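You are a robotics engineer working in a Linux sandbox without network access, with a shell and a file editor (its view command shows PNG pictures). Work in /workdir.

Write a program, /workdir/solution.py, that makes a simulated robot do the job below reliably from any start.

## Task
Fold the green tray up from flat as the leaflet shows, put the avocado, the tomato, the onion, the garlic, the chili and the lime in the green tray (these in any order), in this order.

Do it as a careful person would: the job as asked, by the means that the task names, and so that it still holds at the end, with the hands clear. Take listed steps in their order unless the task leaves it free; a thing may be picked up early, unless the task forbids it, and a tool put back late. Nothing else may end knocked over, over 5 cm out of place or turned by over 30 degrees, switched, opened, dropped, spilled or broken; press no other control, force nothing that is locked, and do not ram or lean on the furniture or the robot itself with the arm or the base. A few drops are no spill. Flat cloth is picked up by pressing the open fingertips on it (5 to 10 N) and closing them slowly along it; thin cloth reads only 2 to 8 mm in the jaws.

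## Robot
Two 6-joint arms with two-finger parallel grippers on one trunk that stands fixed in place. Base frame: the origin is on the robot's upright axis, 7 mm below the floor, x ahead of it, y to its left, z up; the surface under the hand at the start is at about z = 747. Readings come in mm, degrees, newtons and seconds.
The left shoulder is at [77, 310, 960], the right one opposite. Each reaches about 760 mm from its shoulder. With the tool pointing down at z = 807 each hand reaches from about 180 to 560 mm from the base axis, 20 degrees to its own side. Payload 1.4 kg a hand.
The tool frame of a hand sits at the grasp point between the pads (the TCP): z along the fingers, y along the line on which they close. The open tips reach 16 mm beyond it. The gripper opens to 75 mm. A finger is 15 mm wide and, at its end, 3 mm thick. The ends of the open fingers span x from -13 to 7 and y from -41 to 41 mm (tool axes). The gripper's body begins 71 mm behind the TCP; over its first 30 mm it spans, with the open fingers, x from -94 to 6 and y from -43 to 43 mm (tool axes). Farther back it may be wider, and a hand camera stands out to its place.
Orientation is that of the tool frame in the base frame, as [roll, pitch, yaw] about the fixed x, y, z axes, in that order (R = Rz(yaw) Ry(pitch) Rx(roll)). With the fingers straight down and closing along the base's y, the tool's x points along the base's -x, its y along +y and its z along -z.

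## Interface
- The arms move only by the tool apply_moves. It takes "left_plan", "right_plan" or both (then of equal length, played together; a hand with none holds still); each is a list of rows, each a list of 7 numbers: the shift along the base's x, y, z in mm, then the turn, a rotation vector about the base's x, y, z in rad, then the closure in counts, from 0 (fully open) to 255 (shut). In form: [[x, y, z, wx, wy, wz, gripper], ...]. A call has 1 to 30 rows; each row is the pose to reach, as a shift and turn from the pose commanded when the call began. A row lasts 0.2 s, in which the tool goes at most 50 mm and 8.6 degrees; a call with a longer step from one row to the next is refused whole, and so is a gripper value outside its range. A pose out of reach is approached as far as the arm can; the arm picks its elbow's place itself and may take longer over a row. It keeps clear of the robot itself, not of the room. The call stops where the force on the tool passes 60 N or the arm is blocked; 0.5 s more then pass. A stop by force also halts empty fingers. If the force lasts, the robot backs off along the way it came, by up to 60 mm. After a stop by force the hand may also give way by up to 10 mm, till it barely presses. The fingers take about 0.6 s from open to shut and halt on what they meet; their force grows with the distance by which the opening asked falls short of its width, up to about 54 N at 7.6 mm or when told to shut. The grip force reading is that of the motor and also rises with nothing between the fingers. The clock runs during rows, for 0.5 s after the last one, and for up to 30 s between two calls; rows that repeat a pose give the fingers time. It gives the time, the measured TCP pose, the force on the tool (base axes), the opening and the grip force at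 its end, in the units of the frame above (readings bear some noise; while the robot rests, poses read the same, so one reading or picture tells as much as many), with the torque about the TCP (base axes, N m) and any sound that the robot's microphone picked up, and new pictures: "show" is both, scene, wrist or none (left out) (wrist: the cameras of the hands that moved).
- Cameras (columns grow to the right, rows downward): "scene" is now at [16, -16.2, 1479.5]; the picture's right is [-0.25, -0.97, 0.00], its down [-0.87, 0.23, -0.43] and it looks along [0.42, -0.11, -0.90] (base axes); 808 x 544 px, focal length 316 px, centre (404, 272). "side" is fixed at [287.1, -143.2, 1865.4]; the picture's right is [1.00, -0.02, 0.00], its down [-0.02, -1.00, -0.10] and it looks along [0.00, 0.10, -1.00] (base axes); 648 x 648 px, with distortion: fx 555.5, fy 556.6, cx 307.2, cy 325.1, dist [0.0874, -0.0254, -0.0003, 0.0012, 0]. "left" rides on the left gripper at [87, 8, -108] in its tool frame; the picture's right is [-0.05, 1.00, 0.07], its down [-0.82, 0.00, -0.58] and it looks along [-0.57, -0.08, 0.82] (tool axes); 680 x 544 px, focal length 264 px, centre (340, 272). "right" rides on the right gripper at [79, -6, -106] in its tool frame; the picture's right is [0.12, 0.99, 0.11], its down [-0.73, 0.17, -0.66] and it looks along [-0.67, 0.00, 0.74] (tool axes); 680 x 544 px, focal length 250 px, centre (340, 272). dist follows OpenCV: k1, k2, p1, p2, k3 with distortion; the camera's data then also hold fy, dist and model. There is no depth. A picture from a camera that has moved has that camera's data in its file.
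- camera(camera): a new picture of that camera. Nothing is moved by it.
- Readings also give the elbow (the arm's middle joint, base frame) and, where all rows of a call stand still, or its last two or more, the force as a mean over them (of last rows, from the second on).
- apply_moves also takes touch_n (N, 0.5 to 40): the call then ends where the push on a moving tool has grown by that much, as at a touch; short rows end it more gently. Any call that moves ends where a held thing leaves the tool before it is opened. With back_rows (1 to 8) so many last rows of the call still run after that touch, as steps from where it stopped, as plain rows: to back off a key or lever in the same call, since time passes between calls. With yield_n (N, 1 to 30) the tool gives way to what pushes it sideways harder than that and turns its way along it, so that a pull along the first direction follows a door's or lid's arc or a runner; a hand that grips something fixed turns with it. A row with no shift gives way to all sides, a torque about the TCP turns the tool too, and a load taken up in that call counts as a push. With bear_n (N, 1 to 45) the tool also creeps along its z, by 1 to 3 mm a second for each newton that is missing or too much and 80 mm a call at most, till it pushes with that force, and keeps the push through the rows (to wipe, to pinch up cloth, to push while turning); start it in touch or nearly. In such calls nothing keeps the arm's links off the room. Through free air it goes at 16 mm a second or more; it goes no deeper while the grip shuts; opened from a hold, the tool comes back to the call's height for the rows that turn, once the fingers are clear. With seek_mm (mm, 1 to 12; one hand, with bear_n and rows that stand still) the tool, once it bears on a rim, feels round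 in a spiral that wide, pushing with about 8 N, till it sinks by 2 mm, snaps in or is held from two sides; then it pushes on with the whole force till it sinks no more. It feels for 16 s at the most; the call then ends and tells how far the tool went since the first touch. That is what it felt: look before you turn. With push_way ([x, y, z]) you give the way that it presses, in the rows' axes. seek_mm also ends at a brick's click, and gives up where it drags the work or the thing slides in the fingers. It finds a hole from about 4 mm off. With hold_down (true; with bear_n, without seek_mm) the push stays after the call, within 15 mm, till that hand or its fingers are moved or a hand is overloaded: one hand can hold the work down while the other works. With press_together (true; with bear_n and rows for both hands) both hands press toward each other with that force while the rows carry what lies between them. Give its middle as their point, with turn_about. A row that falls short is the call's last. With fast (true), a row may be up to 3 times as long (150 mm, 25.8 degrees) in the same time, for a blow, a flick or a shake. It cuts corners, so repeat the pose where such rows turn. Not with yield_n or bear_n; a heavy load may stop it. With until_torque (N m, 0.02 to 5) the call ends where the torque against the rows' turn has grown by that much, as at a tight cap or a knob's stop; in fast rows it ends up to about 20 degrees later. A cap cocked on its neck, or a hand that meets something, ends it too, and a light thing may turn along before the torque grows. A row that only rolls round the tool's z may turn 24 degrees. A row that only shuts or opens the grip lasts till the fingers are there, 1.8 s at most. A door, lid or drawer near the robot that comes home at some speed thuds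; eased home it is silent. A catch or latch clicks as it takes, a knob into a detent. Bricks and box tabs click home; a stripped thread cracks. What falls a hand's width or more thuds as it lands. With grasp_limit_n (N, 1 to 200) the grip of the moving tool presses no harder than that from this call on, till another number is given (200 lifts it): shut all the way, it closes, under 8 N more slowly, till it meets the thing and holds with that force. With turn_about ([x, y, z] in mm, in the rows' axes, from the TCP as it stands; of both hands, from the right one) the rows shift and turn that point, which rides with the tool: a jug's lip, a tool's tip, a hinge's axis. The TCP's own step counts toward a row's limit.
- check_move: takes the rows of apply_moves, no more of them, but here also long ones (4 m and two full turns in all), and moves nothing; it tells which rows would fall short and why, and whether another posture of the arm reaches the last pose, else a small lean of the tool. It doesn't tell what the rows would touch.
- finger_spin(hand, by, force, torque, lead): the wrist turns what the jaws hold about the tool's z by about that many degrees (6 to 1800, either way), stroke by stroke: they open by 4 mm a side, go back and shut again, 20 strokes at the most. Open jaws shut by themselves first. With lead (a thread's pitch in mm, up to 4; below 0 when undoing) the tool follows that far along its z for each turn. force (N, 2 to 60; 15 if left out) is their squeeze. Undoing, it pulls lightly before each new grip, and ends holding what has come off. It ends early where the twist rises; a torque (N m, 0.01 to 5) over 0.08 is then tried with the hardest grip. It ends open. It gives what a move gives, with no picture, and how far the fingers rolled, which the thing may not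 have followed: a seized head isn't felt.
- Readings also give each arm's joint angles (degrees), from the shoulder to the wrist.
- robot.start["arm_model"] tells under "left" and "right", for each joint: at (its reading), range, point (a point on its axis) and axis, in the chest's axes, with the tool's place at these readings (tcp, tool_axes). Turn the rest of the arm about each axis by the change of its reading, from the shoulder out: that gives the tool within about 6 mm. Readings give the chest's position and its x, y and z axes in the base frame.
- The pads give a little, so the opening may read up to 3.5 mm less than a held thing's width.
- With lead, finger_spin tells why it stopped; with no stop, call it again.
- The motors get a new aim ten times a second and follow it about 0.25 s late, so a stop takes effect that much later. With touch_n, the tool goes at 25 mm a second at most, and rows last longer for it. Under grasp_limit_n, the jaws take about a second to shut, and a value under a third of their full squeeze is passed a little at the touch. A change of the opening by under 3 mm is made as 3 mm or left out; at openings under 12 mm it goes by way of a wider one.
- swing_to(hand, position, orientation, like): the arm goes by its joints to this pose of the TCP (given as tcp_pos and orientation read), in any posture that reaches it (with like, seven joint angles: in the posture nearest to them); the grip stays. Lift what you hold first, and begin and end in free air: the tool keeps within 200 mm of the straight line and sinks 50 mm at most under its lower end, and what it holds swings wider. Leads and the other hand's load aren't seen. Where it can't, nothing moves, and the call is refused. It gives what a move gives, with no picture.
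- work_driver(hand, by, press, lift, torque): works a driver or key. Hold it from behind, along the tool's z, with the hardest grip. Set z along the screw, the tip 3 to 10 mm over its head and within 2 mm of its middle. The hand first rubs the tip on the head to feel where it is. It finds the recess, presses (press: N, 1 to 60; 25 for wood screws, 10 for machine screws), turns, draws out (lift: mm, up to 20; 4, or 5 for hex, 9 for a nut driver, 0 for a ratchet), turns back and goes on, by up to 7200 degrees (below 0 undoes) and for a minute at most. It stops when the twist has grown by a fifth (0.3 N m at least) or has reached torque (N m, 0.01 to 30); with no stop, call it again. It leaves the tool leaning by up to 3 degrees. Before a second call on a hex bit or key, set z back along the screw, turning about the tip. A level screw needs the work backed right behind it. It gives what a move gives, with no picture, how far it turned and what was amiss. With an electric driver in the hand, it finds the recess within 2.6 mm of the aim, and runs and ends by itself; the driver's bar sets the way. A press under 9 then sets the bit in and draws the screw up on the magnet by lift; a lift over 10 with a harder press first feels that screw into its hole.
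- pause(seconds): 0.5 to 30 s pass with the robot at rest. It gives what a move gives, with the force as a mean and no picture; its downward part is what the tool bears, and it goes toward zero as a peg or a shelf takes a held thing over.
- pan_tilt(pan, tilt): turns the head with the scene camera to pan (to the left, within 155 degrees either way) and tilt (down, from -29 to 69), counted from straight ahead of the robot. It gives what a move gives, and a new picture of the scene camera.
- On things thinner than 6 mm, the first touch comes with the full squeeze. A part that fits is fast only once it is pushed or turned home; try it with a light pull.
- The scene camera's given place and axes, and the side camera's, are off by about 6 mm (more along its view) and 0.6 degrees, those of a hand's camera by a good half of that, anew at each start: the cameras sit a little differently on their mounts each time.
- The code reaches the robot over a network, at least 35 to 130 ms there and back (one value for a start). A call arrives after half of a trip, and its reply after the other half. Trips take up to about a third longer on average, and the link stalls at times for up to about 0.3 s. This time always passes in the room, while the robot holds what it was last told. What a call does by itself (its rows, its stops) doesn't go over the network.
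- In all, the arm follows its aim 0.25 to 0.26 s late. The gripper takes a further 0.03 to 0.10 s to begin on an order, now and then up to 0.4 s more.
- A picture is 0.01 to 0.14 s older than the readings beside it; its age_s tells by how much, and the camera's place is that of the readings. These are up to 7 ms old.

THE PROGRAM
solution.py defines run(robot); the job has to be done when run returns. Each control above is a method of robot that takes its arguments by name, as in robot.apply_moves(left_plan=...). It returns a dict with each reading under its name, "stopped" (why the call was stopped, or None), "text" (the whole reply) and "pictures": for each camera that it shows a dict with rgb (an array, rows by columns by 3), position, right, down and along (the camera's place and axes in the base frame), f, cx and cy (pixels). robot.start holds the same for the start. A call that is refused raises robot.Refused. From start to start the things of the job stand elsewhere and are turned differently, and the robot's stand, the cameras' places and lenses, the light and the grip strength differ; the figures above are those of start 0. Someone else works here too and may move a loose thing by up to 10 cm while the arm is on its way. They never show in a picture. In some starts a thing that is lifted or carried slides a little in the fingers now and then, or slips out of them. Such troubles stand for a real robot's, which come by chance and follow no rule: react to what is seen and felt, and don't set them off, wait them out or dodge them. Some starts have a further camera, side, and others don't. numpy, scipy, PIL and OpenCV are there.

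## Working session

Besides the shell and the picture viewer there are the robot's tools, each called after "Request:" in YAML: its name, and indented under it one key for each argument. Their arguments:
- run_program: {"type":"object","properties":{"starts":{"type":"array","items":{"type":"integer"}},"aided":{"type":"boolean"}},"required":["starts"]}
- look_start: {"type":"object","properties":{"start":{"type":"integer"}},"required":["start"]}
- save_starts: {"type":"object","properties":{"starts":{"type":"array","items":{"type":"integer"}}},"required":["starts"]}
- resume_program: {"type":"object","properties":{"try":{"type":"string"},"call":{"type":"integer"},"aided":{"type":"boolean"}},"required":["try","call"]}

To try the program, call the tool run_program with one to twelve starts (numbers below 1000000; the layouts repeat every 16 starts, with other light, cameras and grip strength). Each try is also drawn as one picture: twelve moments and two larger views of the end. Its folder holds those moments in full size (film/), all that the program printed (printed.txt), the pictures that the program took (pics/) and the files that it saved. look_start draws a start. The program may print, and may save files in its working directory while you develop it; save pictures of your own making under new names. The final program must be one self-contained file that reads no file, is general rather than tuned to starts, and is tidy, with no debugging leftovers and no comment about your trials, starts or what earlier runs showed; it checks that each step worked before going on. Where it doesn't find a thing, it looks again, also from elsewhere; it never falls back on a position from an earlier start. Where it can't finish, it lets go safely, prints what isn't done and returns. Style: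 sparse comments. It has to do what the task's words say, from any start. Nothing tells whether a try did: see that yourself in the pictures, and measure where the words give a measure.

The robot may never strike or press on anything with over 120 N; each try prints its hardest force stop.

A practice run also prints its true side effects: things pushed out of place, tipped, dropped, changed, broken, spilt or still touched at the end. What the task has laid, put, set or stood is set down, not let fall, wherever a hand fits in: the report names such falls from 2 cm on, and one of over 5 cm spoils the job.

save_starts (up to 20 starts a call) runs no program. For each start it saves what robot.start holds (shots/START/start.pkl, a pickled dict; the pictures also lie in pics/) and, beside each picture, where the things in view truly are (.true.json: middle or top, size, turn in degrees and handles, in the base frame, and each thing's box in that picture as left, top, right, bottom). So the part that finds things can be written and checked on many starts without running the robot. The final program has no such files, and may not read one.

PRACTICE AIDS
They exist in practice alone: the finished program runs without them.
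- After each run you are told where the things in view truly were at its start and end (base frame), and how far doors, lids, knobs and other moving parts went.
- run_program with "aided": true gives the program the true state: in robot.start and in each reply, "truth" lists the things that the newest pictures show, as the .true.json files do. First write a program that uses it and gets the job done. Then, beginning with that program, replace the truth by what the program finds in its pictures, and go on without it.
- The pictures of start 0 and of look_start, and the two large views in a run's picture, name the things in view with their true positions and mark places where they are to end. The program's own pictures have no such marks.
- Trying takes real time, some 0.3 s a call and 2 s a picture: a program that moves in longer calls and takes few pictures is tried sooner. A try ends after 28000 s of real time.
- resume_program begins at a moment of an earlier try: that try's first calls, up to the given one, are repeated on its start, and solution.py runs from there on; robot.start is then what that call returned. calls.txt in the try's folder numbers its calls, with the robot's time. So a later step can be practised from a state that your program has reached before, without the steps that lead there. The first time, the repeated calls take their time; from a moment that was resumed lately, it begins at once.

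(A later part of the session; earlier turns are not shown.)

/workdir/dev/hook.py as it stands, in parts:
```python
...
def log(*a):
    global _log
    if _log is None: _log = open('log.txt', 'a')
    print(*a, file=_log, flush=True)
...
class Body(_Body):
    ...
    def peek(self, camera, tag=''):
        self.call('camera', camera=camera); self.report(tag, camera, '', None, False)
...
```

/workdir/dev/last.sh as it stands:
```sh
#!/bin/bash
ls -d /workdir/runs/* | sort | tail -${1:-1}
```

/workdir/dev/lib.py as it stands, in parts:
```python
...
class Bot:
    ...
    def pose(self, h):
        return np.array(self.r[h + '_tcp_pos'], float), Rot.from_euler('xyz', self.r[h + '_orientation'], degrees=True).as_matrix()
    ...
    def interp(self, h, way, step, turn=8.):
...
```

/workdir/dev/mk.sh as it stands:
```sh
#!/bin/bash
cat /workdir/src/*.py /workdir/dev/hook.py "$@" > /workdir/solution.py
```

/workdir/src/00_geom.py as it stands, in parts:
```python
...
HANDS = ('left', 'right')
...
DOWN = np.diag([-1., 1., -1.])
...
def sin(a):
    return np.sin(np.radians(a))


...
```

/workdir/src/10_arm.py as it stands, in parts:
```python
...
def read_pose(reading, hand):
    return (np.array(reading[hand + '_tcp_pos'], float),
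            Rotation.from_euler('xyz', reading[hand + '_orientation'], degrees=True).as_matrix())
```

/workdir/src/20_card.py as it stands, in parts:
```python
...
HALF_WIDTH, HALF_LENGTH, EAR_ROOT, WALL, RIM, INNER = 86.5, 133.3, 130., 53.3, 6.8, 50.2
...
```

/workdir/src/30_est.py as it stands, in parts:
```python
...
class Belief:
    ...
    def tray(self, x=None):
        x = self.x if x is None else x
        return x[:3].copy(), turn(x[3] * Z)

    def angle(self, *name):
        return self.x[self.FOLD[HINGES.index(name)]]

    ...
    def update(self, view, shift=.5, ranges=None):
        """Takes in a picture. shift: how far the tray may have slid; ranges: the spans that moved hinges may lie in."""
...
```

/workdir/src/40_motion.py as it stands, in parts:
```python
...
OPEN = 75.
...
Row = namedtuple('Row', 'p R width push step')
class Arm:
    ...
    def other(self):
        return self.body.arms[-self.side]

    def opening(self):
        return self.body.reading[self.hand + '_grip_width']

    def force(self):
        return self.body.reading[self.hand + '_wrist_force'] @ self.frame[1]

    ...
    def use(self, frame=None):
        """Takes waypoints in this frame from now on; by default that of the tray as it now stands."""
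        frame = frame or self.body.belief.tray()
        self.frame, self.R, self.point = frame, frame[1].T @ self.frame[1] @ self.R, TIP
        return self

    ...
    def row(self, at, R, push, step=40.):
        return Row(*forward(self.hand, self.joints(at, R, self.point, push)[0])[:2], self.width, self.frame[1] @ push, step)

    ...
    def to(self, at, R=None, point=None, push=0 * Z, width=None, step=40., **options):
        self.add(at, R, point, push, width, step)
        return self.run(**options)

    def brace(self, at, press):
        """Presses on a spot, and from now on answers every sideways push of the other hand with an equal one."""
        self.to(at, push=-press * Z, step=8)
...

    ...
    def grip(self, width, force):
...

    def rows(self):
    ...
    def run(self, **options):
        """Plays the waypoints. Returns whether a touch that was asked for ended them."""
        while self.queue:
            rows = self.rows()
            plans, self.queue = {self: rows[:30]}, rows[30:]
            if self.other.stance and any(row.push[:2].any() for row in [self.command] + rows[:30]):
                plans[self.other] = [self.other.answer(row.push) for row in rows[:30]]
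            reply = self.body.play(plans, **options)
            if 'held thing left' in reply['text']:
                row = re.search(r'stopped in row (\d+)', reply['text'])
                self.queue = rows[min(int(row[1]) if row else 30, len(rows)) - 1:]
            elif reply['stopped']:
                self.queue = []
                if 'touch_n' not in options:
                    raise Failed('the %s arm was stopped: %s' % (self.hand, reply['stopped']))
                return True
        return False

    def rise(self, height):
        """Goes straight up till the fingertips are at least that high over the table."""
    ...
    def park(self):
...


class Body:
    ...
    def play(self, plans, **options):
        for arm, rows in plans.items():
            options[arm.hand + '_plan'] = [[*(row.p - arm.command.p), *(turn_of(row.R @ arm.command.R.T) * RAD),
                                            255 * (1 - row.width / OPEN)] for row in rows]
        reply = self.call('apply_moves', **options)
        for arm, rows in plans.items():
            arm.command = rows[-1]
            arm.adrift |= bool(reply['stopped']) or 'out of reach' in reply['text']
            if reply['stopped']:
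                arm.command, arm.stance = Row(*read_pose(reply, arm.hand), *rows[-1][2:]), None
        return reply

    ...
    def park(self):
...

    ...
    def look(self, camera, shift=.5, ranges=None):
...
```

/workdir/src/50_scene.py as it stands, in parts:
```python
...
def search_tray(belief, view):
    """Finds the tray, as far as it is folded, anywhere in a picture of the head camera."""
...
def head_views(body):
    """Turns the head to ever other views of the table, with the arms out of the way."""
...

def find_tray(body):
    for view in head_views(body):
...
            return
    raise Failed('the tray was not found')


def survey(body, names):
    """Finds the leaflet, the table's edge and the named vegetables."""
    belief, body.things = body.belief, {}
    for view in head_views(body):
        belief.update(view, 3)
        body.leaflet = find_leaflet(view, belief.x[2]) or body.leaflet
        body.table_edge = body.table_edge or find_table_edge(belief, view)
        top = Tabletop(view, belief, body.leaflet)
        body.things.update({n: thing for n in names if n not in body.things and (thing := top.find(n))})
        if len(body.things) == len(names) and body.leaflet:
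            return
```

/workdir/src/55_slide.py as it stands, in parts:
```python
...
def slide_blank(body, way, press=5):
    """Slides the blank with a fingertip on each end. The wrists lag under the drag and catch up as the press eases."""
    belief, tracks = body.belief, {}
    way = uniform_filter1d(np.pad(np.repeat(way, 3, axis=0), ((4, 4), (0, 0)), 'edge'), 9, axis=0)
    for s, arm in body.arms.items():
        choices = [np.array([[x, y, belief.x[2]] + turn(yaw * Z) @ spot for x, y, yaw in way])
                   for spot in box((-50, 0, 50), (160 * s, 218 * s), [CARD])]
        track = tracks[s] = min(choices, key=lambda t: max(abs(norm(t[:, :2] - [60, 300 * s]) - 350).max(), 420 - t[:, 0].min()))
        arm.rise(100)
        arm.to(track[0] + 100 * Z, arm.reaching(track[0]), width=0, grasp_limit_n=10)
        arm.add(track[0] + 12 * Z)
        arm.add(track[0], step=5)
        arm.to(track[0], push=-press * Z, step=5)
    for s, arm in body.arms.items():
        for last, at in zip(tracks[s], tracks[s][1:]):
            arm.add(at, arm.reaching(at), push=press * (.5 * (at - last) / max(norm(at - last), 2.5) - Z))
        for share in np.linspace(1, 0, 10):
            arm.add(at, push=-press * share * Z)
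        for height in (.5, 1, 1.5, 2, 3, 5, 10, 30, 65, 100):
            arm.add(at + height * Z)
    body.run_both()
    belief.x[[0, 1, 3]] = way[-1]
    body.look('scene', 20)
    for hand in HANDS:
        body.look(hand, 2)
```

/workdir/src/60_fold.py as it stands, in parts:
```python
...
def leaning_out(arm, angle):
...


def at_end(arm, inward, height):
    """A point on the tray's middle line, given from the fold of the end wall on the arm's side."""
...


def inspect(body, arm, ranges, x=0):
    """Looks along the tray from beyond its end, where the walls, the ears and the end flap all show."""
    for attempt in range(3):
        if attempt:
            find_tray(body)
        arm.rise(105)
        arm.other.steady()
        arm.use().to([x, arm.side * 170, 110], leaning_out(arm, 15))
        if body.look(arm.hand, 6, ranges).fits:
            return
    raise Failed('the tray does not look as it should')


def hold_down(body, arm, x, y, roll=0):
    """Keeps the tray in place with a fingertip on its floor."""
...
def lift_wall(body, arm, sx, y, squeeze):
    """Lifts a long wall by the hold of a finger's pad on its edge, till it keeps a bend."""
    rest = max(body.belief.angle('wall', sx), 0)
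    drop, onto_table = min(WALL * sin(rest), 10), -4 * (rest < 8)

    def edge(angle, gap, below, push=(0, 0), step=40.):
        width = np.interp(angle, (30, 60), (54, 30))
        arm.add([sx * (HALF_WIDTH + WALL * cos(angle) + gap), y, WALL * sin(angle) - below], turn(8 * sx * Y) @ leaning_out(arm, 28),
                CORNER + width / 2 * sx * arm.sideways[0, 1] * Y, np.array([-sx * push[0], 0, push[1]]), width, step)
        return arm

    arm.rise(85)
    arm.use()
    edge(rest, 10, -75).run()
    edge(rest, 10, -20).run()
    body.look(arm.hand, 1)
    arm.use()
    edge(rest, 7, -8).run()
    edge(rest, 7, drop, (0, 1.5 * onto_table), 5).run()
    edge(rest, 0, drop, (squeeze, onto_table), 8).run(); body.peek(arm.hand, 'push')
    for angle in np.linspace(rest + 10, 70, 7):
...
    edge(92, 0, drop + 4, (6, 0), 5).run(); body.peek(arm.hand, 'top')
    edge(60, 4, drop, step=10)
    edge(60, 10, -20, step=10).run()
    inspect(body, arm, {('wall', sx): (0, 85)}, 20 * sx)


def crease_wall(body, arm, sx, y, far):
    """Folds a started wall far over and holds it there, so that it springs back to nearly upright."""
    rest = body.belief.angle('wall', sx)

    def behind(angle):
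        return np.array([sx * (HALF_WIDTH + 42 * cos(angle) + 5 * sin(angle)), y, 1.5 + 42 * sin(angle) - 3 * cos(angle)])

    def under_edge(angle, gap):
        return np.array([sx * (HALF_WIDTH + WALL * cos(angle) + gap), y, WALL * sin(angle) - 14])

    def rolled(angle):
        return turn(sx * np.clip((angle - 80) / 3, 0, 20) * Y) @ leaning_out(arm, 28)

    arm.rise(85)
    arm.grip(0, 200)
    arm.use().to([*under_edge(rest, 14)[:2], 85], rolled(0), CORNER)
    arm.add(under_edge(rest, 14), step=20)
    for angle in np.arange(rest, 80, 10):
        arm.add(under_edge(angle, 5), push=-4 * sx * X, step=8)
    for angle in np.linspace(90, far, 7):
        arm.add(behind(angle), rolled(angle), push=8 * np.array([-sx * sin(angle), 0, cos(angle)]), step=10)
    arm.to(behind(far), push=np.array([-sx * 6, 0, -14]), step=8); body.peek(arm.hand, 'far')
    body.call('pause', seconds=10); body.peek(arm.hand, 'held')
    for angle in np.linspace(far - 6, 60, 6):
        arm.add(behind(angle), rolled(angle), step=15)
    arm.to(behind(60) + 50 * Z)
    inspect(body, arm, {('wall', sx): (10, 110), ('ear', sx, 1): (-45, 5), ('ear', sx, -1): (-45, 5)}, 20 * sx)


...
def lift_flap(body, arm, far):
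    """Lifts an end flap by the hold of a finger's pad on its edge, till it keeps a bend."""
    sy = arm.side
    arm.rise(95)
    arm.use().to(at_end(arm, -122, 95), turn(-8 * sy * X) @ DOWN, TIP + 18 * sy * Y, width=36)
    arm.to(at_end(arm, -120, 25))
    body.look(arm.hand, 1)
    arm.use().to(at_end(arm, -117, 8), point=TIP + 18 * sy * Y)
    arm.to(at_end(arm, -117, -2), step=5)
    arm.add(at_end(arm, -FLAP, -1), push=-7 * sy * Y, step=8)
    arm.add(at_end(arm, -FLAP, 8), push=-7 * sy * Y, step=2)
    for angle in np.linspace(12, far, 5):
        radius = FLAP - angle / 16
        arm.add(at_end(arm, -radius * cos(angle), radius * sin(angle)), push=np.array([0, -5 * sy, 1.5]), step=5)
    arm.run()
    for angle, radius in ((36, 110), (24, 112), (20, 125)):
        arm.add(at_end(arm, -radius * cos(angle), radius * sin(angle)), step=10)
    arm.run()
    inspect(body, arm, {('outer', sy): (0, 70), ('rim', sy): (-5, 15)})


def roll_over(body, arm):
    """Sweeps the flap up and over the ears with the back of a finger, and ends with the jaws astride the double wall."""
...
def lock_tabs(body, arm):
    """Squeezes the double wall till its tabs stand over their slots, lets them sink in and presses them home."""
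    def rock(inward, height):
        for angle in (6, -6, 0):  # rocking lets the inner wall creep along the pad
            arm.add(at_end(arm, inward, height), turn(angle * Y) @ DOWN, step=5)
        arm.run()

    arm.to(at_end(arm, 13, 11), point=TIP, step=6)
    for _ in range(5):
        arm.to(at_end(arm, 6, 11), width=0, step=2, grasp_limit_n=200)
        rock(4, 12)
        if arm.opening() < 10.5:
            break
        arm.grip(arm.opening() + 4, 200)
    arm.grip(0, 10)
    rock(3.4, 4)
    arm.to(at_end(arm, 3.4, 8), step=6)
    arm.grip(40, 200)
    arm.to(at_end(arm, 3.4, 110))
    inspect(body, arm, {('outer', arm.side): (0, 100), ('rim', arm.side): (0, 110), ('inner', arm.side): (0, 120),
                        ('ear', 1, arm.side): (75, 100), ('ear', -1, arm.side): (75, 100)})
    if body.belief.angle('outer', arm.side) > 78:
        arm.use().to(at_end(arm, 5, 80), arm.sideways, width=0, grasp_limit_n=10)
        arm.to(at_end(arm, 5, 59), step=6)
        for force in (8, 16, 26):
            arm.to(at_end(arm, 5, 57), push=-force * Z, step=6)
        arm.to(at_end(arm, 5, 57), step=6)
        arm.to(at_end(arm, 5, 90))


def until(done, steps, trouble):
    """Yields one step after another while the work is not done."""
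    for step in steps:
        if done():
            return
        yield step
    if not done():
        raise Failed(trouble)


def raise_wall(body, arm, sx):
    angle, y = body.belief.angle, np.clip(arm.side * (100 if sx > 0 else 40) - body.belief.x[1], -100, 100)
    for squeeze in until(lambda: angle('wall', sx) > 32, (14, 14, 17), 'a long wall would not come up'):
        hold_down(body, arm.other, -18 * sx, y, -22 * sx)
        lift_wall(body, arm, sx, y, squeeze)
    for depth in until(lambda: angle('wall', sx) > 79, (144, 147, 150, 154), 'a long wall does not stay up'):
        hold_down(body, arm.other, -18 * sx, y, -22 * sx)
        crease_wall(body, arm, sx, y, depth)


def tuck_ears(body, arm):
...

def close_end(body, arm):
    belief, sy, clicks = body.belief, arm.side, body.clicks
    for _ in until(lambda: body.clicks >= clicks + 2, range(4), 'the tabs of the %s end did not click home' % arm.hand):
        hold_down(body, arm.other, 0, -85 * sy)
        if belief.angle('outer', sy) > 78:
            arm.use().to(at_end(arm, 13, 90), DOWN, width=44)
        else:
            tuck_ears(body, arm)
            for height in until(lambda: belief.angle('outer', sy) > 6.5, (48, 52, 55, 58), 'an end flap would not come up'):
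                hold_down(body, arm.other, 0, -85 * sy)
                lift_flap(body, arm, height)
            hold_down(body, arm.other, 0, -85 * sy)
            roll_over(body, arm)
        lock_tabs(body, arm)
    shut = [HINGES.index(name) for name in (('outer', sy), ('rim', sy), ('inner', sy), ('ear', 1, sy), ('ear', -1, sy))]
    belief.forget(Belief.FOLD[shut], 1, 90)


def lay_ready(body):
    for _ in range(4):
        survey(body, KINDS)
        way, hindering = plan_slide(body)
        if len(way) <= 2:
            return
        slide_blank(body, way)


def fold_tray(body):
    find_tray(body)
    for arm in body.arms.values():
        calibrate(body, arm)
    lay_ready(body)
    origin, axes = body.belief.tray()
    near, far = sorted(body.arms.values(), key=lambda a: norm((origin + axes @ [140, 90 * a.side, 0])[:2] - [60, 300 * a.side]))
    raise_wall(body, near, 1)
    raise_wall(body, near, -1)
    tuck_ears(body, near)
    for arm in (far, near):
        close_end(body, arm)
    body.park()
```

View /workdir/runs/064_start16/film.png

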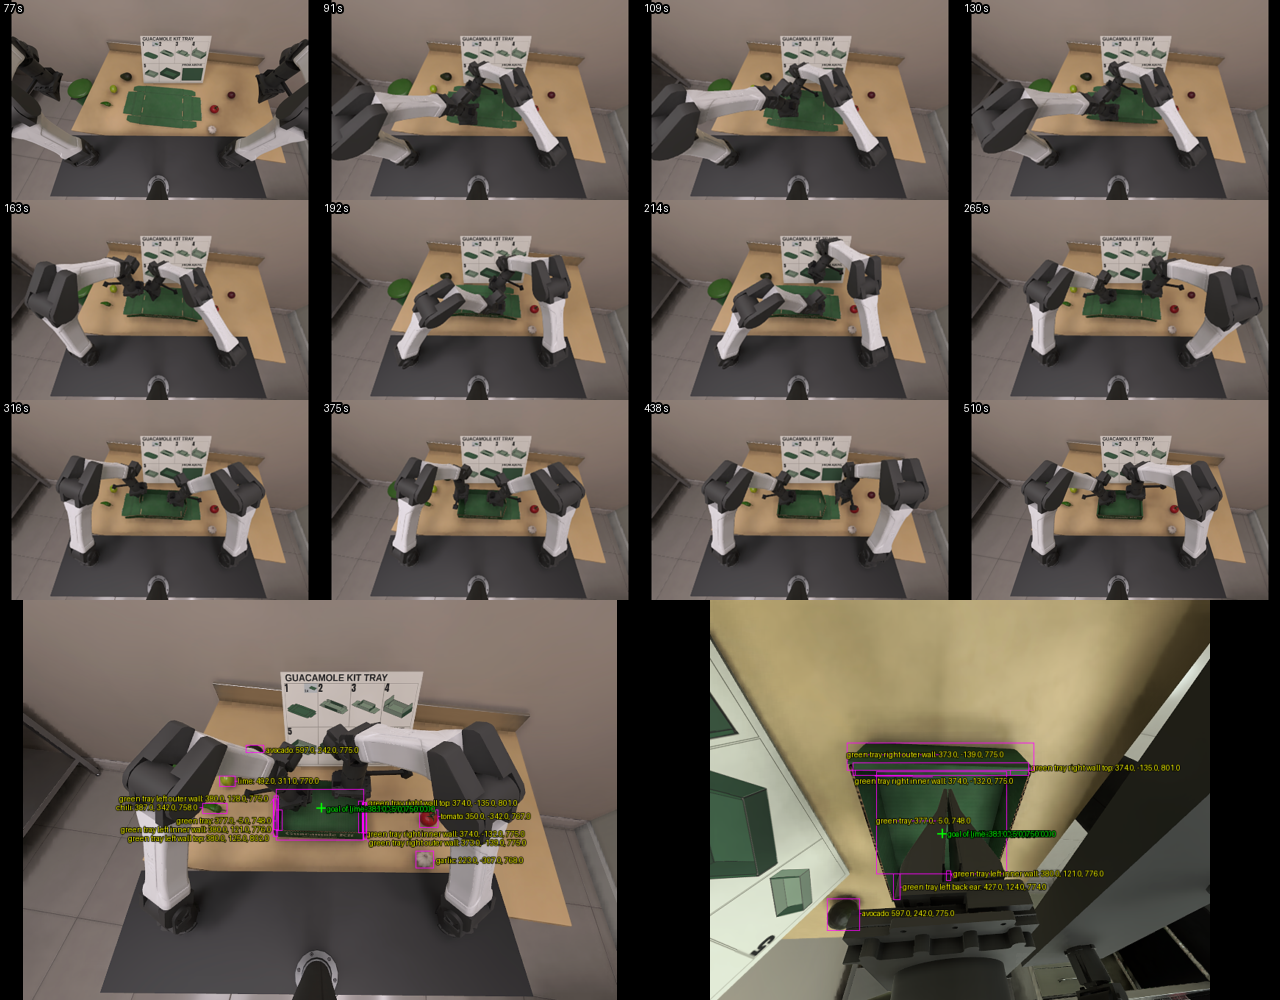

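```bash
cd /workdir && python3 - <<'EOF'
p='/workdir/src/40_motion.py'; s=open(p).read()
s=s.replace('''            arm.adrift |= bool(reply['stopped']) or 'out of reach' in reply['text']
            if reply['stopped']:
                arm.command, arm.stance = Row(*read_pose(reply, arm.hand), *rows[-1][2:]), None
''','''            arm.adrift |= arm.hand + ' hand out of reach' in reply['text']
        for arm in self.arms.values() if reply['stopped'] else ():
            arm.command, arm.adrift = Row(*read_pose(reply, arm.hand), arm.command.width, 0 * Z, 40.), True
''')
s=s.replace('''                self.queue = rows[min(int(row[1]) if row else 30, len(rows)) - 1:]
''','''                self.queue = rows[min(int(row[1]) if row else 30, len(rows)) - 1:]
                if self.other.stance:
                    self.other.brace(*self.other.stance)
''')
open(p,'w').write(s)
p='/workdir/src/50_scene.py'; s=open(p).read()
s=s.replace('''def find_tray(body):
    for view in head_views(body):
        if search_tray(body.belief, view) and body.belief.update(view):
            return
''','''def find_tray(body):
    for view in head_views(body):
        if search_tray(body.belief, view) and body.belief.update(view):
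            return
''')
s=s.replace("        belief.update(view, 3)\n","        if not belief.update(view, 3) and search_tray(belief, view):\n            belief.update(view)\n")
open(p,'w').write(s)
p='/workdir/src/55_slide.py'; s=open(p).read()
s=s.replace("press=5","press=7").replace("(.5 * (at - last)","(.4 * (at - last)")
s=s.replace("    body.look('scene', 20)\n    for hand in HANDS:\n        body.look(hand, 2)\n","    if not all([body.look('left', 20).fits, body.look('right', 2).fits]):\n        find_tray(body)\n")
open(p,'w').write(s)
p='/workdir/src/60_fold.py'; s=open(p).read()
s=s.replace("""    for angle in np.linspace(rest + 10, 70, 7):
        edge(angle, 0, drop, (np.interp(angle, (25, 70), (squeeze, 8)), np.interp(angle, (10, 45), (4, 0))), 3)
    edge(92, 0, drop + 4, (6, 0), 5).run(); body.peek(arm.hand, 'top')
    edge(60, 4, drop, step=10)
    edge(60, 10, -20, step=10).run()
    inspect(body, arm, {('wall', sx): (0, 85)}, 20 * sx)
""","""    for angle in np.linspace(rest, top, 9)[1:]:
        edge(angle, 0, drop, (np.interp(angle, (25, 90), (squeeze, 6)), np.interp(angle, (10, 45), (4, 0))), 3)
    arm.run(); body.peek(arm.hand, 'top')
    edge(top / 2, 4, drop, step=10)
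    edge(top / 2, 14, -15, step=10).run()
    inspect(body, arm, {('wall', sx): (0, 85)}, sx)
""")
s=s.replace("    drop, onto_table = min(WALL * sin(rest), 10), -4 * (rest < 8)\n","    drop, onto_table, top = min(WALL * sin(rest), 11), -4 * (rest < 8), np.interp(rest, (2, 7), (28, 92))\n")
s=s.replace(".run(); body.peek(arm.hand, 'push')",".run()").replace("; body.peek(arm.hand, 'far')","")
s=s.replace("(-45, 5)}, 20 * sx)","(-45, 5)}, sx)")
s=s.replace("def inspect(body, arm, ranges, x=0):","def inspect(body, arm, ranges, sx=0):").replace("arm.use().to([x, arm.side * 170, 110], leaning_out(arm, 15))","arm.use().to([30 * sx, arm.side * (170 + 15 * abs(sx)), 110], leaning_out(arm, 15 + 7 * abs(sx)))")
s=s.replace("push=-7 * sy * Y","push=-9 * sy * Y").replace("np.array([0, -5 * sy, 1.5])","np.array([0, -7 * sy, 1.5])")
a=s.index("    arm.to(at_end(arm, 3.4, 110))"); b=s.index("def until")
s=s[:a]+'''    arm.to(at_end(arm, 3.4, 110))


def press_rim(body, arm, force):
    arm.grip(0, 200)
    for inward in (3.4, -1, 8):
        arm.use().to(at_end(arm, inward, 80), arm.sideways)
        arm.to(at_end(arm, inward, 59), step=6)
        arm.to(at_end(arm, inward, 57), push=-10 * Z, step=6)
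        if arm.force()[2] > 5:
            arm.to(at_end(arm, inward, 57), push=-force * Z, step=6)
            arm.to(at_end(arm, inward, 59), step=6)
            break
    arm.rise(90)


'''+s[b:]
a=s.index("def close_end"); b=s.index("def lay_ready")
s=s[:a]+'''def close_end(body, arm):
    belief, sy, clicks = body.belief, arm.side, body.clicks
    spans = {('outer', sy): (0, 100), ('rim', sy): (0, 110), ('inner', sy): (0, 120), ('ear', 1, sy): (75, 100), ('ear', -1, sy): (75, 100)}

    def locked():
        return body.clicks >= clicks + 2

    for _ in until(locked, range(4), 'the tabs of the %s end did not click home' % arm.hand):
        hold_down(body, arm.other, 0, -85 * sy)
        if belief.angle('outer', sy) > 78:
            arm.use().to(at_end(arm, 13, 90), DOWN, width=44)
        else:
            tuck_ears(body, arm)
            for height in until(lambda: belief.angle('outer', sy) > 6.5, (48, 52, 55, 58), 'an end flap would not come up'):
                hold_down(body, arm.other, 0, -85 * sy)
                lift_flap(body, arm, height)
            hold_down(body, arm.other, 0, -85 * sy)
            roll_over(body, arm)
        lock_tabs(body, arm)
        inspect(body, arm, dict.fromkeys(spans, (88, 91)) if locked() else spans)
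        if belief.angle('outer', sy) > 78:
            press_rim(body, arm, 17 if locked() else 26)
    inspect(body, arm, dict.fromkeys(spans, (88, 91)))


'''+s[b:]
a=s.index("    origin, axes = body.belief.tray()\n    near, far")
s=s[:a]+'''    for sx in (-1, 1):
        origin, axes = body.belief.tray()
        arm = body.arms[1 if origin[1] + 140 * sx * axes[1, 0] > 0 else -1]
        raise_wall(body, arm, sx)
    tuck_ears(body, arm)
    close_end(body, arm.other)
    close_end(body, arm)
    body.park()


'''
s=s.replace("(14, 14, 17)","(14, 13, 15, 17, 15, 19)")
open(p,'w').write(s)
EOF
cat > dev/e32.py <<'EOF'
def run(robot):
    body=Body(robot)
    try: fold_tray(body)
    except Failed as e:
        log('FAILED',e); print(e)
        for arm in body.arms.values():
            if arm.opening()>3: arm.grip(min(arm.opening()+25,OPEN),200)
    body.park()
EOF
cat > dev/lg.sh <<'EOF'
#!/bin/bash
cat ${1:-$(/workdir/dev/last.sh)}/log.txt | grep -v " ~calibrate \| ~lift_wall \| ~lift_flap \| ~slide_blank l\| hold_down . [0-9][0-9][0-9]/[0-9][0-9]\? " | sed 's/\.0,/,/g; s/\.0\]/]/g; s/\. / /g; s/\.\]/]/g; s/  */ /g; s/\[ /[/g; s/ (the readings are.*//; s/the force on the tool passed its limit at//; s/the arm would meet//; s/ tip\[-*[0-9]* -*1[678][0-9] 1[01][0-9]\].*//; s/ (1 is at the shoulder)//; s/; the commanded pose.*//; s/ hand OOR: row [0-9, ]*(row [0-9]*:/ OOR/' | cut -c1-150 | head -${2:-70}
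EOF
dev/mk.sh dev/e32.py; python3 dev/dry.py 0 1
```

```text
the tabs of the left end did not click home
dry ok
```

Request:
run_program:
  starts: [7,11,4,14]
  aided: true

```text
start 7: the program ran to its end; ended at 362 s after 208 calls; force stops 0; side effects: none; picture: runs/065_start7/film.png
truly, at the start (base frame, mm): green tray middle [497.0, -57.0, 742.0], turned -93.0 degrees; avocado middle [633.0, 425.0, 767.0], turned -23.0 degrees; green tray inside top [501.0, -58.0, 743.0], turned -93.0 degrees; tomato middle [533.0, -403.0, 761.0], turned -107.0 degrees; onion middle [358.0, -442.0, 767.0], turned -68.0 degrees; garlic middle [367.0, -357.0, 762.0], turned -166.0 degrees; chili middle [453.0, 284.0, 750.0], turned 117.0 degrees; lime middle [572.0, 285.0, 762.0], turned 24.0 degrees; green tray right front ear middle [376.0, -220.0, 742.0], turned to 0.0 degrees (shut 90.0, open 0.0); green tray front wall middle [384.0, -51.0, 742.0], turned to 0.0 degrees (shut 90.0, open 0.0); green tray right outer wall middle [488.0, -217.0, 742.0], turned to 0.0 degrees (shut 90.0, open 0.0); green tray right wall top middle [486.0, -247.0, 742.0], turned to 0.0 degrees (shut 90.0, open 0.0); green tray right inner wall middle [484.0, -276.0, 742.0], turned to 0.0 degrees (shut 90.0, open 0.0); green tray left front ear middle [395.0, 118.0, 742.0], turned to 0.0 degrees (shut 90.0, open 0.0); green tray right back ear middle [599.0, -233.0, 742.0], turned to 0.0 degrees (shut 90.0, open 0.0); green tray left outer wall middle [506.0, 102.0, 742.0], turned to 0.0 degrees (shut 90.0, open 0.0)
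truly, at the end (base frame, mm): green tray middle [393.0, -46.0, 742.0], turned -96.0 degrees; avocado middle [633.0, 425.0, 767.0], turned -23.0 degrees; green tray inside top [397.0, -47.0, 743.0], turned -96.0 degrees; tomato middle [533.0, -403.0, 761.0], turned -107.0 degrees; onion middle [358.0, -442.0, 767.0], turned -68.0 degrees; garlic middle [367.0, -357.0, 762.0], turned -166.0 degrees; chili middle [453.0, 284.0, 750.0], turned 117.0 degrees; lime middle [572.0, 285.0, 762.0], turned 24.0 degrees; green tray right inner wall middle [371.0, -264.0, 742.0], turned to 0.0 degrees (shut 90.0, open 0.0); green tray right front ear middle [287.0, -206.0, 767.0], turned to -0.7 degrees (shut 90.0, open 0.0); green tray right wall top middle [374.0, -235.0, 742.0], turned to -0.0 degrees (shut 90.0, open 0.0); green tray right outer wall middle [377.0, -205.0, 742.0], turned to 0.1 degrees (shut 90.0, open 0.0); green tray right back ear middle [488.0, -225.0, 742.0], turned to 0.0 degrees (shut 90.0, open 0.0); green tray left inner wall middle [414.0, 172.0, 742.0], turned to 0.0 degrees (shut 90.0, open 0.0); green tray left front ear middle [320.0, 131.0, 767.0], turned to -0.6 degrees (shut 90.0, open 0.0); green tray left wall top middle [411.0, 143.0, 742.0], turned to -0.0 degrees (shut 90.0, open 0.0)
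truly, parts that move: green tray right front ear turns from 90 (shut) to 0 (open) degrees: 0 at the start, -13 to 0 on the way, -0.7 at the end; green tray front wall turns from 90 (shut) to 0 (open) degrees: 0 at the start, 0 to 140.9 on the way, 83.4 at the end; green tray right outer wall turns from 90 (shut) to 0 (open) degrees: 0 at the start, 0 to 0.1 on the way, 0.1 at the end; green tray right wall top turns from 90 (shut) to 0 (open) degrees: 0 at the start, 0 to 0 on the way, -0 at the end; green tray right inner wall turns from 90 (shut) to 0 (open) degrees: 0 at the start, 0 to 0 on the way, 0 at the end; green tray left front ear turns from 90 (shut) to 0 (open) degrees: 0 at the start, -13 to 0 on the way, -0.6 at the end; green tray right back ear turns from 90 (shut) to 0 (open) degrees: 0 at the start, 0 to 0 on the way, 0 at the end; green tray left outer wall turns from 90 (shut) to 0 (open) degrees: 0 at the start, 0 to 0.2 on the way, 0.1 at the end
a long wall would not come up

start 11: the program ran to its end; ended at 563 s after 305 calls; force stops 0; side effects: none; picture: runs/065_start11/film.png
truly, at the start (base frame, mm): green tray middle [491.0, -193.0, 741.0], turned -112.0 degrees; avocado middle [617.0, 340.0, 766.0], turned -32.0 degrees; green tray inside top [495.0, -195.0, 743.0], turned -112.0 degrees; tomato middle [658.0, -465.0, 759.0], turned -143.0 degrees; onion middle [430.0, -574.0, 765.0], turned -21.0 degrees; garlic middle [320.0, -458.0, 761.0], turned -77.0 degrees; chili middle [595.0, 117.0, 750.0], turned -97.0 degrees; lime middle [513.0, 175.0, 763.0], turned -7.0 degrees; green tray right front ear middle [323.0, -307.0, 741.0], turned to 0.0 degrees (shut 90.0, open 0.0); green tray front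 wall middle [386.0, -150.0, 741.0], turned to 0.0 degrees (shut 90.0, open 0.0); green tray right outer wall middle [430.0, -341.0, 741.0], turned to 0.0 degrees (shut 90.0, open 0.0); green tray right wall top middle [419.0, -369.0, 741.0], turned to 0.0 degrees (shut 90.0, open 0.0); green tray right inner wall middle [407.0, -396.0, 741.0], turned to 0.0 degrees (shut 90.0, open 0.0); green tray right back ear middle [530.0, -392.0, 741.0], turned to 0.0 degrees (shut 90.0, open 0.0); green tray left front ear middle [452.0, 6.0, 741.0], turned to 0.0 degrees (shut 90.0, open 0.0); green tray back wall middle [595.0, -236.0, 741.0], turned to 0.0 degrees (shut 90.0, open 0.0)
truly, at the end (base frame, mm): green tray middle [392.0, -122.0, 741.0], turned -87.0 degrees; avocado middle [617.0, 340.0, 766.0], turned -32.0 degrees; green tray inside top [396.0, -122.0, 743.0], turned -87.0 degrees; tomato middle [658.0, -465.0, 759.0], turned -143.0 degrees; onion middle [430.0, -574.0, 765.0], turned -21.0 degrees; garlic middle [320.0, -458.0, 761.0], turned -77.0 degrees; chili middle [595.0, 117.0, 750.0], turned -97.0 degrees; lime middle [513.0, 175.0, 763.0], turned -7.0 degrees; green tray right inner wall middle [404.0, -339.0, 756.0], turned to -0.8 degrees (shut 90.0, open 0.0); green tray right front ear middle [349.0, -268.0, 768.0], turned to 71.1 degrees (shut 90.0, open 0.0); green tray right wall top middle [402.0, -312.0, 745.0], turned to 18.8 degrees (shut 90.0, open 0.0); green tray right outer wall middle [401.0, -282.0, 743.0], turned to 3.2 degrees (shut 90.0, open 0.0); green tray right back ear middle [450.0, -261.0, 768.0], turned to 72.3 degrees (shut 90.0, open 0.0); green tray front wall middle [304.0, -127.0, 768.0], turned to 87.6 degrees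 (shut 90.0, open 0.0); green tray back wall middle [479.0, -117.0, 768.0], turned to 87.6 degrees (shut 90.0, open 0.0)
truly, parts that move: green tray right front ear turns from 90 (shut) to 0 (open) degrees: 0 at the start, -18.9 to 84.9 on the way, 71.1 at the end; green tray front wall turns from 90 (shut) to 0 (open) degrees: 0 at the start, 0 to 142.9 on the way, 87.6 at the end; green tray right outer wall turns from 90 (shut) to 0 (open) degrees: 0 at the start, 0 to 3.2 on the way, 3.2 at the end; green tray right wall top turns from 90 (shut) to 0 (open) degrees: 0 at the start, -0.1 to 18.8 on the way, 18.8 at the end; green tray right inner wall turns from 90 (shut) to 0 (open) degrees: 0 at the start, -3 to 0.6 on the way, -0.8 at the end; green tray right back ear turns from 90 (shut) to 0 (open) degrees: 0 at the start, -24.5 to 83.8 on the way, 72.3 at the end; green tray left front ear turns from 90 (shut) to 0 (open) degrees: 0 at the start, -18.9 to 105.4 on the way, 89.7 at the end; green tray back wall turns from 90 (shut) to 0 (open) degrees: 0 at the start, 0 to 145 on the way, 87.6 at the end
an end flap would not come up

start 4: the program ran to its end; ended at 604 s after 337 calls; force stops 0; side effects: none; picture: runs/065_start4/film.png
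truly, at the start (base frame, mm): green tray middle [331.0, 140.0, 746.0], turned -53.0 degrees; avocado middle [529.0, 498.0, 771.0], turned 78.0 degrees; green tray inside top [335.0, 142.0, 748.0], turned -53.0 degrees; tomato middle [549.0, -182.0, 764.0], turned -92.0 degrees; onion middle [644.0, -305.0, 772.0], turned 61.0 degrees; garlic middle [343.0, -215.0, 766.0], turned -149.0 degrees; chili middle [297.0, 494.0, 756.0], turned 114.0 degrees; lime middle [399.0, 489.0, 768.0], turned -35.0 degrees; green tray right front ear middle [342.0, -63.0, 746.0], turned to 0.0 degrees (shut 90.0, open 0.0); green tray front wall middle [240.0, 72.0, 746.0], turned to 0.0 degrees (shut 90.0, open 0.0); green tray right outer wall middle [427.0, 11.0, 746.0], turned to 0.0 degrees (shut 90.0, open 0.0); green tray right wall top middle [444.0, -13.0, 746.0], turned to 0.0 degrees (shut 90.0, open 0.0); green tray right inner wall middle [462.0, -37.0, 746.0], turned to 0.0 degrees (shut 90.0, open 0.0); green tray left inner wall middle [201.0, 316.0, 746.0], turned to 0.0 degrees (shut 90.0, open 0.0); green tray left back ear middle [320.0, 342.0, 746.0], turned to 0.0 degrees (shut 90.0, open 0.0); green tray left wall top middle [218.0, 292.0, 746.0], turned to 0.0 degrees (shut 90.0, open 0.0)
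truly, at the end (base frame, mm): green tray middle [376.0, 55.0, 746.0], turned -86.0 degrees; avocado middle [529.0, 498.0, 771.0], turned 78.0 degrees; green tray inside top [380.0, 55.0, 748.0], turned -86.0 degrees; tomato middle [549.0, -182.0, 764.0], turned -92.0 degrees; onion middle [644.0, -305.0, 772.0], turned 61.0 degrees; garlic middle [344.0, -220.0, 766.0], turned -147.0 degrees; chili middle [297.0, 494.0, 756.0], turned 114.0 degrees; lime middle [399.0, 489.0, 768.0], turned -35.0 degrees; green tray left wall top middle [367.0, 185.0, 799.0], turned to 90.0 degrees (shut 90.0, open 0.0); green tray left front ear middle [319.0, 181.0, 772.0], turned to 89.7 degrees (shut 90.0, open 0.0); green tray left outer wall middle [366.0, 188.0, 773.0], turned to 89.5 degrees (shut 90.0, open 0.0); green tray left inner wall middle [367.0, 181.0, 773.0], turned to 89.2 degrees (shut 90.0, open 0.0); green tray left back ear middle [414.0, 188.0, 772.0], turned to 89.7 degrees (shut 90.0, open 0.0); green tray right wall top middle [385.0, -75.0, 800.0], turned to 83.8 degrees (shut 90.0, open 0.0); green tray right front ear middle [337.0, -78.0, 772.0], turned to 89.7 degrees (shut 90.0, open 0.0); green tray right outer wall middle [385.0, -78.0, 773.0], turned to 89.5 degrees (shut 90.0, open 0.0)
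truly, parts that move: green tray right front ear turns from 90 (shut) to 0 (open) degrees: 0 at the start, -18.3 to 101.2 on the way, 89.7 at the end; green tray front wall turns from 90 (shut) to 0 (open) degrees: 0 at the start, 0 to 142.7 on the way, 89.4 at the end; green tray right outer wall turns from 90 (shut) to 0 (open) degrees: 0 at the start, 0 to 91.8 on the way, 89.5 at the end; green tray right wall top turns from 90 (shut) to 0 (open) degrees: 0 at the start, -0.1 to 98.7 on the way, 83.8 at the end; green tray right inner wall turns from 90 (shut) to 0 (open) degrees: 0 at the start, 0 to 109.3 on the way, 95.4 at the end; green tray left inner wall turns from 90 (shut) to 0 (open) degrees: 0 at the start, -1.5 to 111.5 on the way, 89.2 at the end; green tray left back ear turns from 90 (shut) to 0 (open) degrees: 0 at the start, -20.8 to 90 on the way, 89.7 at the end; green tray left wall top turns from 90 (shut) to 0 (open) degrees: 0 at the start, 0 to 98.7 on the way, 90 at the end

start 14: the program ran to its end; ended at 280 s after 163 calls; force stops 0; side effects: none; picture: runs/065_start14/film.png
truly, at the start (base frame, mm): green tray middle [386.0, 158.0, 740.0], turned -77.0 degrees; avocado middle [454.0, 430.0, 767.0], turned -67.0 degrees; green tray inside top [390.0, 159.0, 742.0], turned -77.0 degrees; tomato middle [542.0, -159.0, 759.0], turned -47.0 degrees; onion middle [663.0, -125.0, 767.0], turned -133.0 degrees; garlic middle [289.0, -248.0, 760.0], turned -166.0 degrees; chili middle [280.0, 477.0, 749.0], turned 175.0 degrees; lime middle [375.0, 521.0, 761.0], turned 5.0 degrees; green tray left outer wall middle [349.0, 314.0, 740.0], turned to 0.0 degrees (shut 90.0, open 0.0); green tray left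 wall top middle [342.0, 343.0, 740.0], turned to 0.0 degrees (shut 90.0, open 0.0); green tray left inner wall middle [335.0, 371.0, 740.0], turned to 0.0 degrees (shut 90.0, open 0.0); green tray left front ear middle [238.0, 297.0, 740.0], turned to 0.0 degrees (shut 90.0, open 0.0); green tray left back ear middle [456.0, 349.0, 740.0], turned to 0.0 degrees (shut 90.0, open 0.0); green tray front wall middle [276.0, 132.0, 740.0], turned to 0.0 degrees (shut 90.0, open 0.0); green tray back wall middle [496.0, 184.0, 740.0], turned to 0.0 degrees (shut 90.0, open 0.0); green tray right outer wall middle [423.0, 3.0, 740.0], turned to 0.0 degrees (shut 90.0, open 0.0)
truly, at the end (base frame, mm): green tray middle [368.0, 81.0, 740.0], turned -75.0 degrees; avocado middle [454.0, 430.0, 767.0], turned -67.0 degrees; green tray inside top [372.0, 82.0, 742.0], turned -75.0 degrees; tomato middle [542.0, -159.0, 759.0], turned -47.0 degrees; onion middle [663.0, -125.0, 767.0], turned -133.0 degrees; garlic middle [289.0, -248.0, 760.0], turned -166.0 degrees; chili middle [280.0, 477.0, 749.0], turned 175.0 degrees; lime middle [375.0, 521.0, 761.0], turned 5.0 degrees; green tray left inner wall middle [310.0, 292.0, 740.0], turned to -0.0 degrees (shut 90.0, open 0.0); green tray left wall top middle [318.0, 264.0, 740.0], turned to 0.1 degrees (shut 90.0, open 0.0); green tray left back ear middle [431.0, 273.0, 740.0], turned to 0.1 degrees (shut 90.0, open 0.0); green tray left outer wall middle [326.0, 235.0, 740.0], turned to 0.2 degrees (shut 90.0, open 0.0); green tray left front ear middle [216.0, 215.0, 740.0], turned to 0.1 degrees (shut 90.0, open 0.0); green tray right front ear middle [304.0, -112.0, 740.0], turned to 0.0 degrees (shut 90.0, open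 0.0); green tray right inner wall middle [425.0, -131.0, 740.0], turned to 0.0 degrees (shut 90.0, open 0.0); green tray right wall top middle [418.0, -102.0, 740.0], turned to -0.1 degrees (shut 90.0, open 0.0)
truly, parts that move: green tray left outer wall turns from 90 (shut) to 0 (open) degrees: 0 at the start, 0 to 0.2 on the way, 0.2 at the end; green tray left wall top turns from 90 (shut) to 0 (open) degrees: 0 at the start, 0 to 0.1 on the way, 0.1 at the end; green tray left inner wall turns from 90 (shut) to 0 (open) degrees: 0 at the start, 0 to 0 on the way, -0 at the end; green tray left front ear turns from 90 (shut) to 0 (open) degrees: 0 at the start, 0 to 0.1 on the way, 0.1 at the end; green tray left back ear turns from 90 (shut) to 0 (open) degrees: 0 at the start, 0 to 0.1 on the way, 0.1 at the end; green tray front wall turns from 90 (shut) to 0 (open) degrees: 0 at the start, 0 to 0.1 on the way, 0 at the end; green tray back wall turns from 90 (shut) to 0 (open) degrees: 0 at the start, 0 to 0 on the way, 0 at the end; green tray right outer wall turns from 90 (shut) to 0 (open) degrees: 0 at the start, 0 to 0.1 on the way, 0 at the end
a long wall would not come up
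```

```bash
cd /workdir && for r in $(dev/last.sh 4); do echo $r; dev/lg.sh $r 45; done
```

```text
/workdir/runs/065_start11
 #11 left OOR the arm can't take that pose from this posture; short by 7.0 mm and 4.0 degrees)
 #13 left OOR the arm is stretched; short by 25.0 mm and 7.0 degrees)
#34 survey T [495 -196 742 -22] off [4 -3 3] edge298 g[0 0] a[-9 2] t[2 0] o[-1 0] l[-4 2] c[0 1]
 plan [495 -196 -22] [399 -126 5] []
#43 ~slide_blank r 337/6 T[414 -135 743 1] tip[0 -210 101] w0 F[-1 1 -1]
#49 survey T [413 -134 743 1] off [3 -2 3] edge298 g[2 -2] a[-7 2] t[3 -1] o[0 -1] l[-1 1] c[2 -1]
 plan [413 -134 1] [397 -134 6] []
#57 ~slide_blank r 362/6 T[403 -135 742 4] tip[2 -159 102] w0 F[1 0 -1]
#63 survey T [402 -135 742 4] off [3 -3 3] edge298 g[2 -1] a[-6 2] t[3 -1] o[0 0] l[-1 1] c[3 1]
 plan [402 -135 4] [394 -125 4] []
#77 top r F(27) tip[-141 83 20] w55 F[-15 -5 -2]
#81 lift_wall r 362/12 F8 T[402 -135 742 4]
#89 top r F(94) tip[-86 95 46] w32 F[-8 1 -1]
#93 lift_wall r 349/13 F47 T[401 -135 742 4]
#98 held r F(143) lf(-19) rf(-19) tip[-54 96 29] w0 F[-4 0 11]
#102 crease_wall r 372/9 F86 lf-20 rf-8(-7) T[401 -134 742 4]
#120 top r B(21) tip[136 32 21] w55 F[11 -1 -2]
#124 lift_wall r 335/17 B5(5) T[402 -134 742 4]
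#132 top r B(64) tip[113 34 47] w31 F[11 -1 2]
#136 lift_wall r 326/28 B28(29) T[401 -134 742 4]
#144 top r B(86) tip[93 33 43] w30 F[8 0 2]
#148 lift_wall r 329/12 B41(42) T[401 -134 742 4]
#153 held r B(145) lb(-24) rb(-24) tip[57 33 25] w0 F[3 -1 12]
#157 crease_wall r 345/4 B86(86) lb-20 rb-11(-10) T[400 -134 742 4]
#170 tuck_ears r 358/4 rb-11 rf-8 T[399 -130 742 4]
#176 fold_ear r 304/8 rb72(72) T[396 -128 742 3]
#182 fold_ear r 253/11 rf70(71) T[395 -127 742 3]
#193 tuck_ears l 347/1 lb-11 lf-8 T[397 -126 742 3]
#199 fold_ear l 298/2 lb70(71) T[398 -126 742 3]
#205 fold_ear l 246/2 lf69(69) T[397 -126 742 3]
#215 lift_flap l 179/51 B83 Lo9 Lt8(5) T[398 -127 742 4]
 #222 stopped in row 2 (left hand): the held thing left the tool
#236 close_end l 167/8 lb88 Lo87(90) Lt25(78) Li63(101) lf88(90) T[399 -131 742 3]
 #240 heard: click, click
#246 close_end l 201/0 B87 lb90(90) Lo87(90) Lt90(90) Li90(89) F88 lf90 T[397 -132 742 3]
#257 tuck_ears r 246/15 rb72(72) rf70(71) T[396 -127 742 3]
#267 lift_flap r 192/26 Ro-2 Rt13 T[395 -127 742 4]
#277 lift_flap r 191/28 Ro1 Rt18 T[396 -127 742 3]
#288 lift_flap r 193/26 Ro2 Rt19 T[396 -127 741 3]
#299 lift_flap r 193/26 Ro2 Rt20 T[396 -127 741 3]
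FAILED an end flap would not come up
/workdir/runs/065_start14
#36 survey T [383 161 743 14] off [-3 3 5] edge210 g[2 -1] a[-8 3] t[3 0] o[0 1] l[-4 -1] c[87 257]
 plan [383 161 14] [383 81 4] []
#44 ~slide_blank r 278/1 T[380 102 743 8] tip[-66 -235 101] w0 F[0 0 0]
#50 survey T [380 103 743 8] off [-2 2 4] edge210 g[2 -1] a[-8 3] t[3 0] o[0 2] l[-5 -1] c[86 257]
 plan [380 103 8] [388 83 3] []
#58 ~slide_blank r 268/2 T[379 92 743 7] tip[-8 -226 102] w0 F[2 1 0]
#64 survey T [380 92 743 7] off [-2 1 4] edge210 g[2 0] a[-8 4] t[3 1] o[0 2] l[-5 0] c[86 258]
 plan [380 92 7] [388 82 4] []
#78 top l tip[-76 -71 44] w54 F[-2 1 1]
#82 lift_wall l 330/13 F-0(-0) T[380 92 742 7]
#90 top l tip[-80 -70 43] w54 F[-1 1 1]
#94 lift_wall l 331/12 F-1 T[379 92 742 7]
#102 top l tip[-71 -71 46] w54 F[1 -2 -1]
#106 lift_wall l 332/10 F-1 T[380 92 742 7]
#114 top l tip[-64 -73 49] w54 F[0 0 -1]
#123 lift_wall l 321/12 F-1(0) T[364 86 742 6]
#131 top l tip[-74 -71 45] w54 F[1 -2 -2]
#140 lift_wall l 328/13 F-1 T[363 86 742 6]
#148 top l tip[-58 -73 51] w54 F[-1 0 -1]
#157 lift_wall l 348/13 F-1(0) T[355 76 742 13] tip[2 196 112] w54 F[-2 0 0]
FAILED a long wall would not come up
 #162 right OOR joint 4 at its end; short by 11.0 mm and 0.0 degrees)
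/workdir/runs/065_start4
#38 survey T [336 140 748 36] off [5 -0 3] edge210 g[-4 2] a[0 -9] t[-5 -1] o[-8 -1] l[3 -1] c[2 -1]
 plan [336 140 36] [384 70 4] []
#47 ~slide_blank r 307/24 T[383 69 748 4] tip[-52 -218 100] w0 F[-1 0 0]
#53 survey T [383 69 748 4] off [5 -1 3] edge210 g[-4 2] a[0 -9] t[-4 -1] o[-7 -1] l[3 -2] c[2 -1]
 plan [383 69 4] [383 69 4] []
#67 top l F(26) tip[-142 -23 23] w55 F[-15 1 -2]
#71 lift_wall l 378/15 F8(8) T[381 66 747 4]
#79 top l F(96) tip[-85 -23 46] w30 F[-7 1 1]
#86 lift_wall l 364/23 F47(47) T[384 65 747 5]
#91 held l F(143) lf(-18) rf(-18) tip[-54 -31 29] w0 F[-4 -1 10]
#95 crease_wall l 346/7 F85(85) lf-7(-7) rf-20 T[385 66 747 5]
#113 top l B(24) tip[139 37 24] w55 F[16 0 -4]
#117 lift_wall l 332/18 B6(6) T[392 61 747 5]
#125 top l B(69) tip[104 36 48] w30 F[10 0 5]
#129 lift_wall l 322/22 B31(32) T[388 60 747 5]
#137 top l B(85) tip[91 35 43] w30 F[8 1 0]
#141 lift_wall l 306/21 B42(42) T[387 60 747 5]
#146 held l B(144) lb(-21) tip[57 35 25] w0 F[4 0 10]
#150 crease_wall l 328/10 B86(85) lb-9(-8) rb-20 T[386 59 747 5]
#163 tuck_ears l 368/14 lb-9 lf-7 T[383 59 747 5]
#169 fold_ear l 318/12 lb71(72) T[383 58 747 5]
#175 fold_ear l 280/9 lf72(72) T[384 57 747 5]
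#186 tuck_ears r 363/5 rb-9 rf-7 T[383 54 747 5]
#192 fold_ear r 314/5 rb70(71) T[383 54 747 5]
#198 fold_ear r 271/4 rf70(70) T[384 53 747 4]
#208 lift_flap r 208/16 Ro-0 Rt1(-0) T[382 55 747 5]
#218 lift_flap r 134/91 Ro35 Rt5(4) T[383 55 746 5]
#227 lift_flap r 277/12 B80(80) F81(79) Ro13(14) Rt6(4) T[380 55 747 5]
 #242 stopped in row 2 (right hand): the held thing left the tool
 #251 heard: click, click
#256 close_end r 89/89 rb90 rf90(90) Ro90(90) Rt90(80) Ri90(99) T[380 57 747 5]
#265 close_end r 145/64 B88(88) rb90(90) F80(88) rf90(90) Ro89(90) Rt90(80) Ri90(99) T[381 59 747 5]
#275 close_end r 157/62 rb90(90) F80(88) rf89(90) Ro88(90) Rt90(84) Ri90(95) T[380 60 747 6]
#283 tuck_ears l 213/63 lb71(72) F81(88) lf70(72) Rt90(84) Ri90(95) T[380 57 747 6]
#293 lift_flap l 198/20 Lo-1 Lt6 F88(88) Rt89(84) Ri90(95) T[380 56 747 5]
#303 lift_flap l 201/17 Lo12 Lt19(18) Rt89(84) Ri90(95) T[379 57 747 5]
 #317 heard: click, click
#322 close_end l 143/9 lb90 Lo88(90) Lt90(80) Li90(99) lf90 Rt89(84) Ri90(95) T[385 56 747 4]
#332 close_end l 202/0 lb90 Lo88(90) Lt90(90) Li90(89) lf90 Rt89(84) Ri90(95) T[384 55 747 4]
/workdir/runs/065_start7
#38 survey T [508 -60 746 -4] off [11 -3 6] edge289 g[-5 1] a[-3 3] t[-3 -4] o[-9 2] l[4 4] c[1 3]
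 plan [508 -60 -4] [388 -50 -4] []
#47 ~slide_blank r 345/12 T[410 -54 745 -3] tip[-26 -214 103] w0 F[0 0 -1]
#53 survey T [408 -54 745 -3] off [8 -1 5] edge289 g[-2 -1] a[-1 1] t[-1 -5] o[-6 1] l[6 3] c[4 1]
 plan [408 -54 -3] [392 -44 -3] []
#61 ~slide_blank r 207/1 T[403 -51 745 -3] tip[38 -212 103] w0 F[0 1 -1]
#67 survey T [401 -51 745 -3] off [7 -1 4] edge289 g[-2 0] a[-1 0] t[0 -5] o[-6 1] l[7 3] c[5 1]
 plan [401 -51 -3] [393 -51 -3] []
 #70 left OOR joint 4 at its end; short by 4.0 mm and 1.0 degrees)
#81 top r F(27) tip[-134 0 21] w55 F[-12 -1 -3]
#87 lift_wall r 349/20 F9(9) T[404 -52 744 -3]
#95 top r F(93) tip[-85 11 46] w30 F[-8 -1 2]
#101 lift_wall r 335/14 F45(45) T[404 -53 744 -3]
#106 held r F(141) lf(-13) rf(-13) tip[-51 13 31] w0 F[-3 1 10]
#111 crease_wall r 329/7 F84(84) lf-20 rf-1(-1) T[404 -52 744 -3]
#129 top r tip[57 -58 26] w54 F[3 1 -1]
#133 lift_wall r 315/17 B0(0) T[403 -52 744 -3]
#141 top r tip[63 -56 26] w54 F[5 2 -1]
#145 lift_wall r 317/15 B0(-0) T[403 -52 744 -3]
#153 top r tip[51 -58 28] w54 F[-3 0 0]
#157 lift_wall r 318/15 B-0(-0) T[403 -52 744 -3]
#165 top r tip[39 -60 30] w54 F[-2 0 0]
#173 lift_wall r 315/17 B0(0) T[408 -49 744 -4]
#181 top r tip[51 -58 26] w54 F[1 -1 -1]
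#185 lift_wall r 317/16 B-0(-0) T[408 -49 744 -4]
#193 top r tip[31 -60 32] w54 F[4 1 -1]
#201 lift_wall r 318/19 B0(0) T[404 -49 744 -6]
FAILED a long wall would not come up
```

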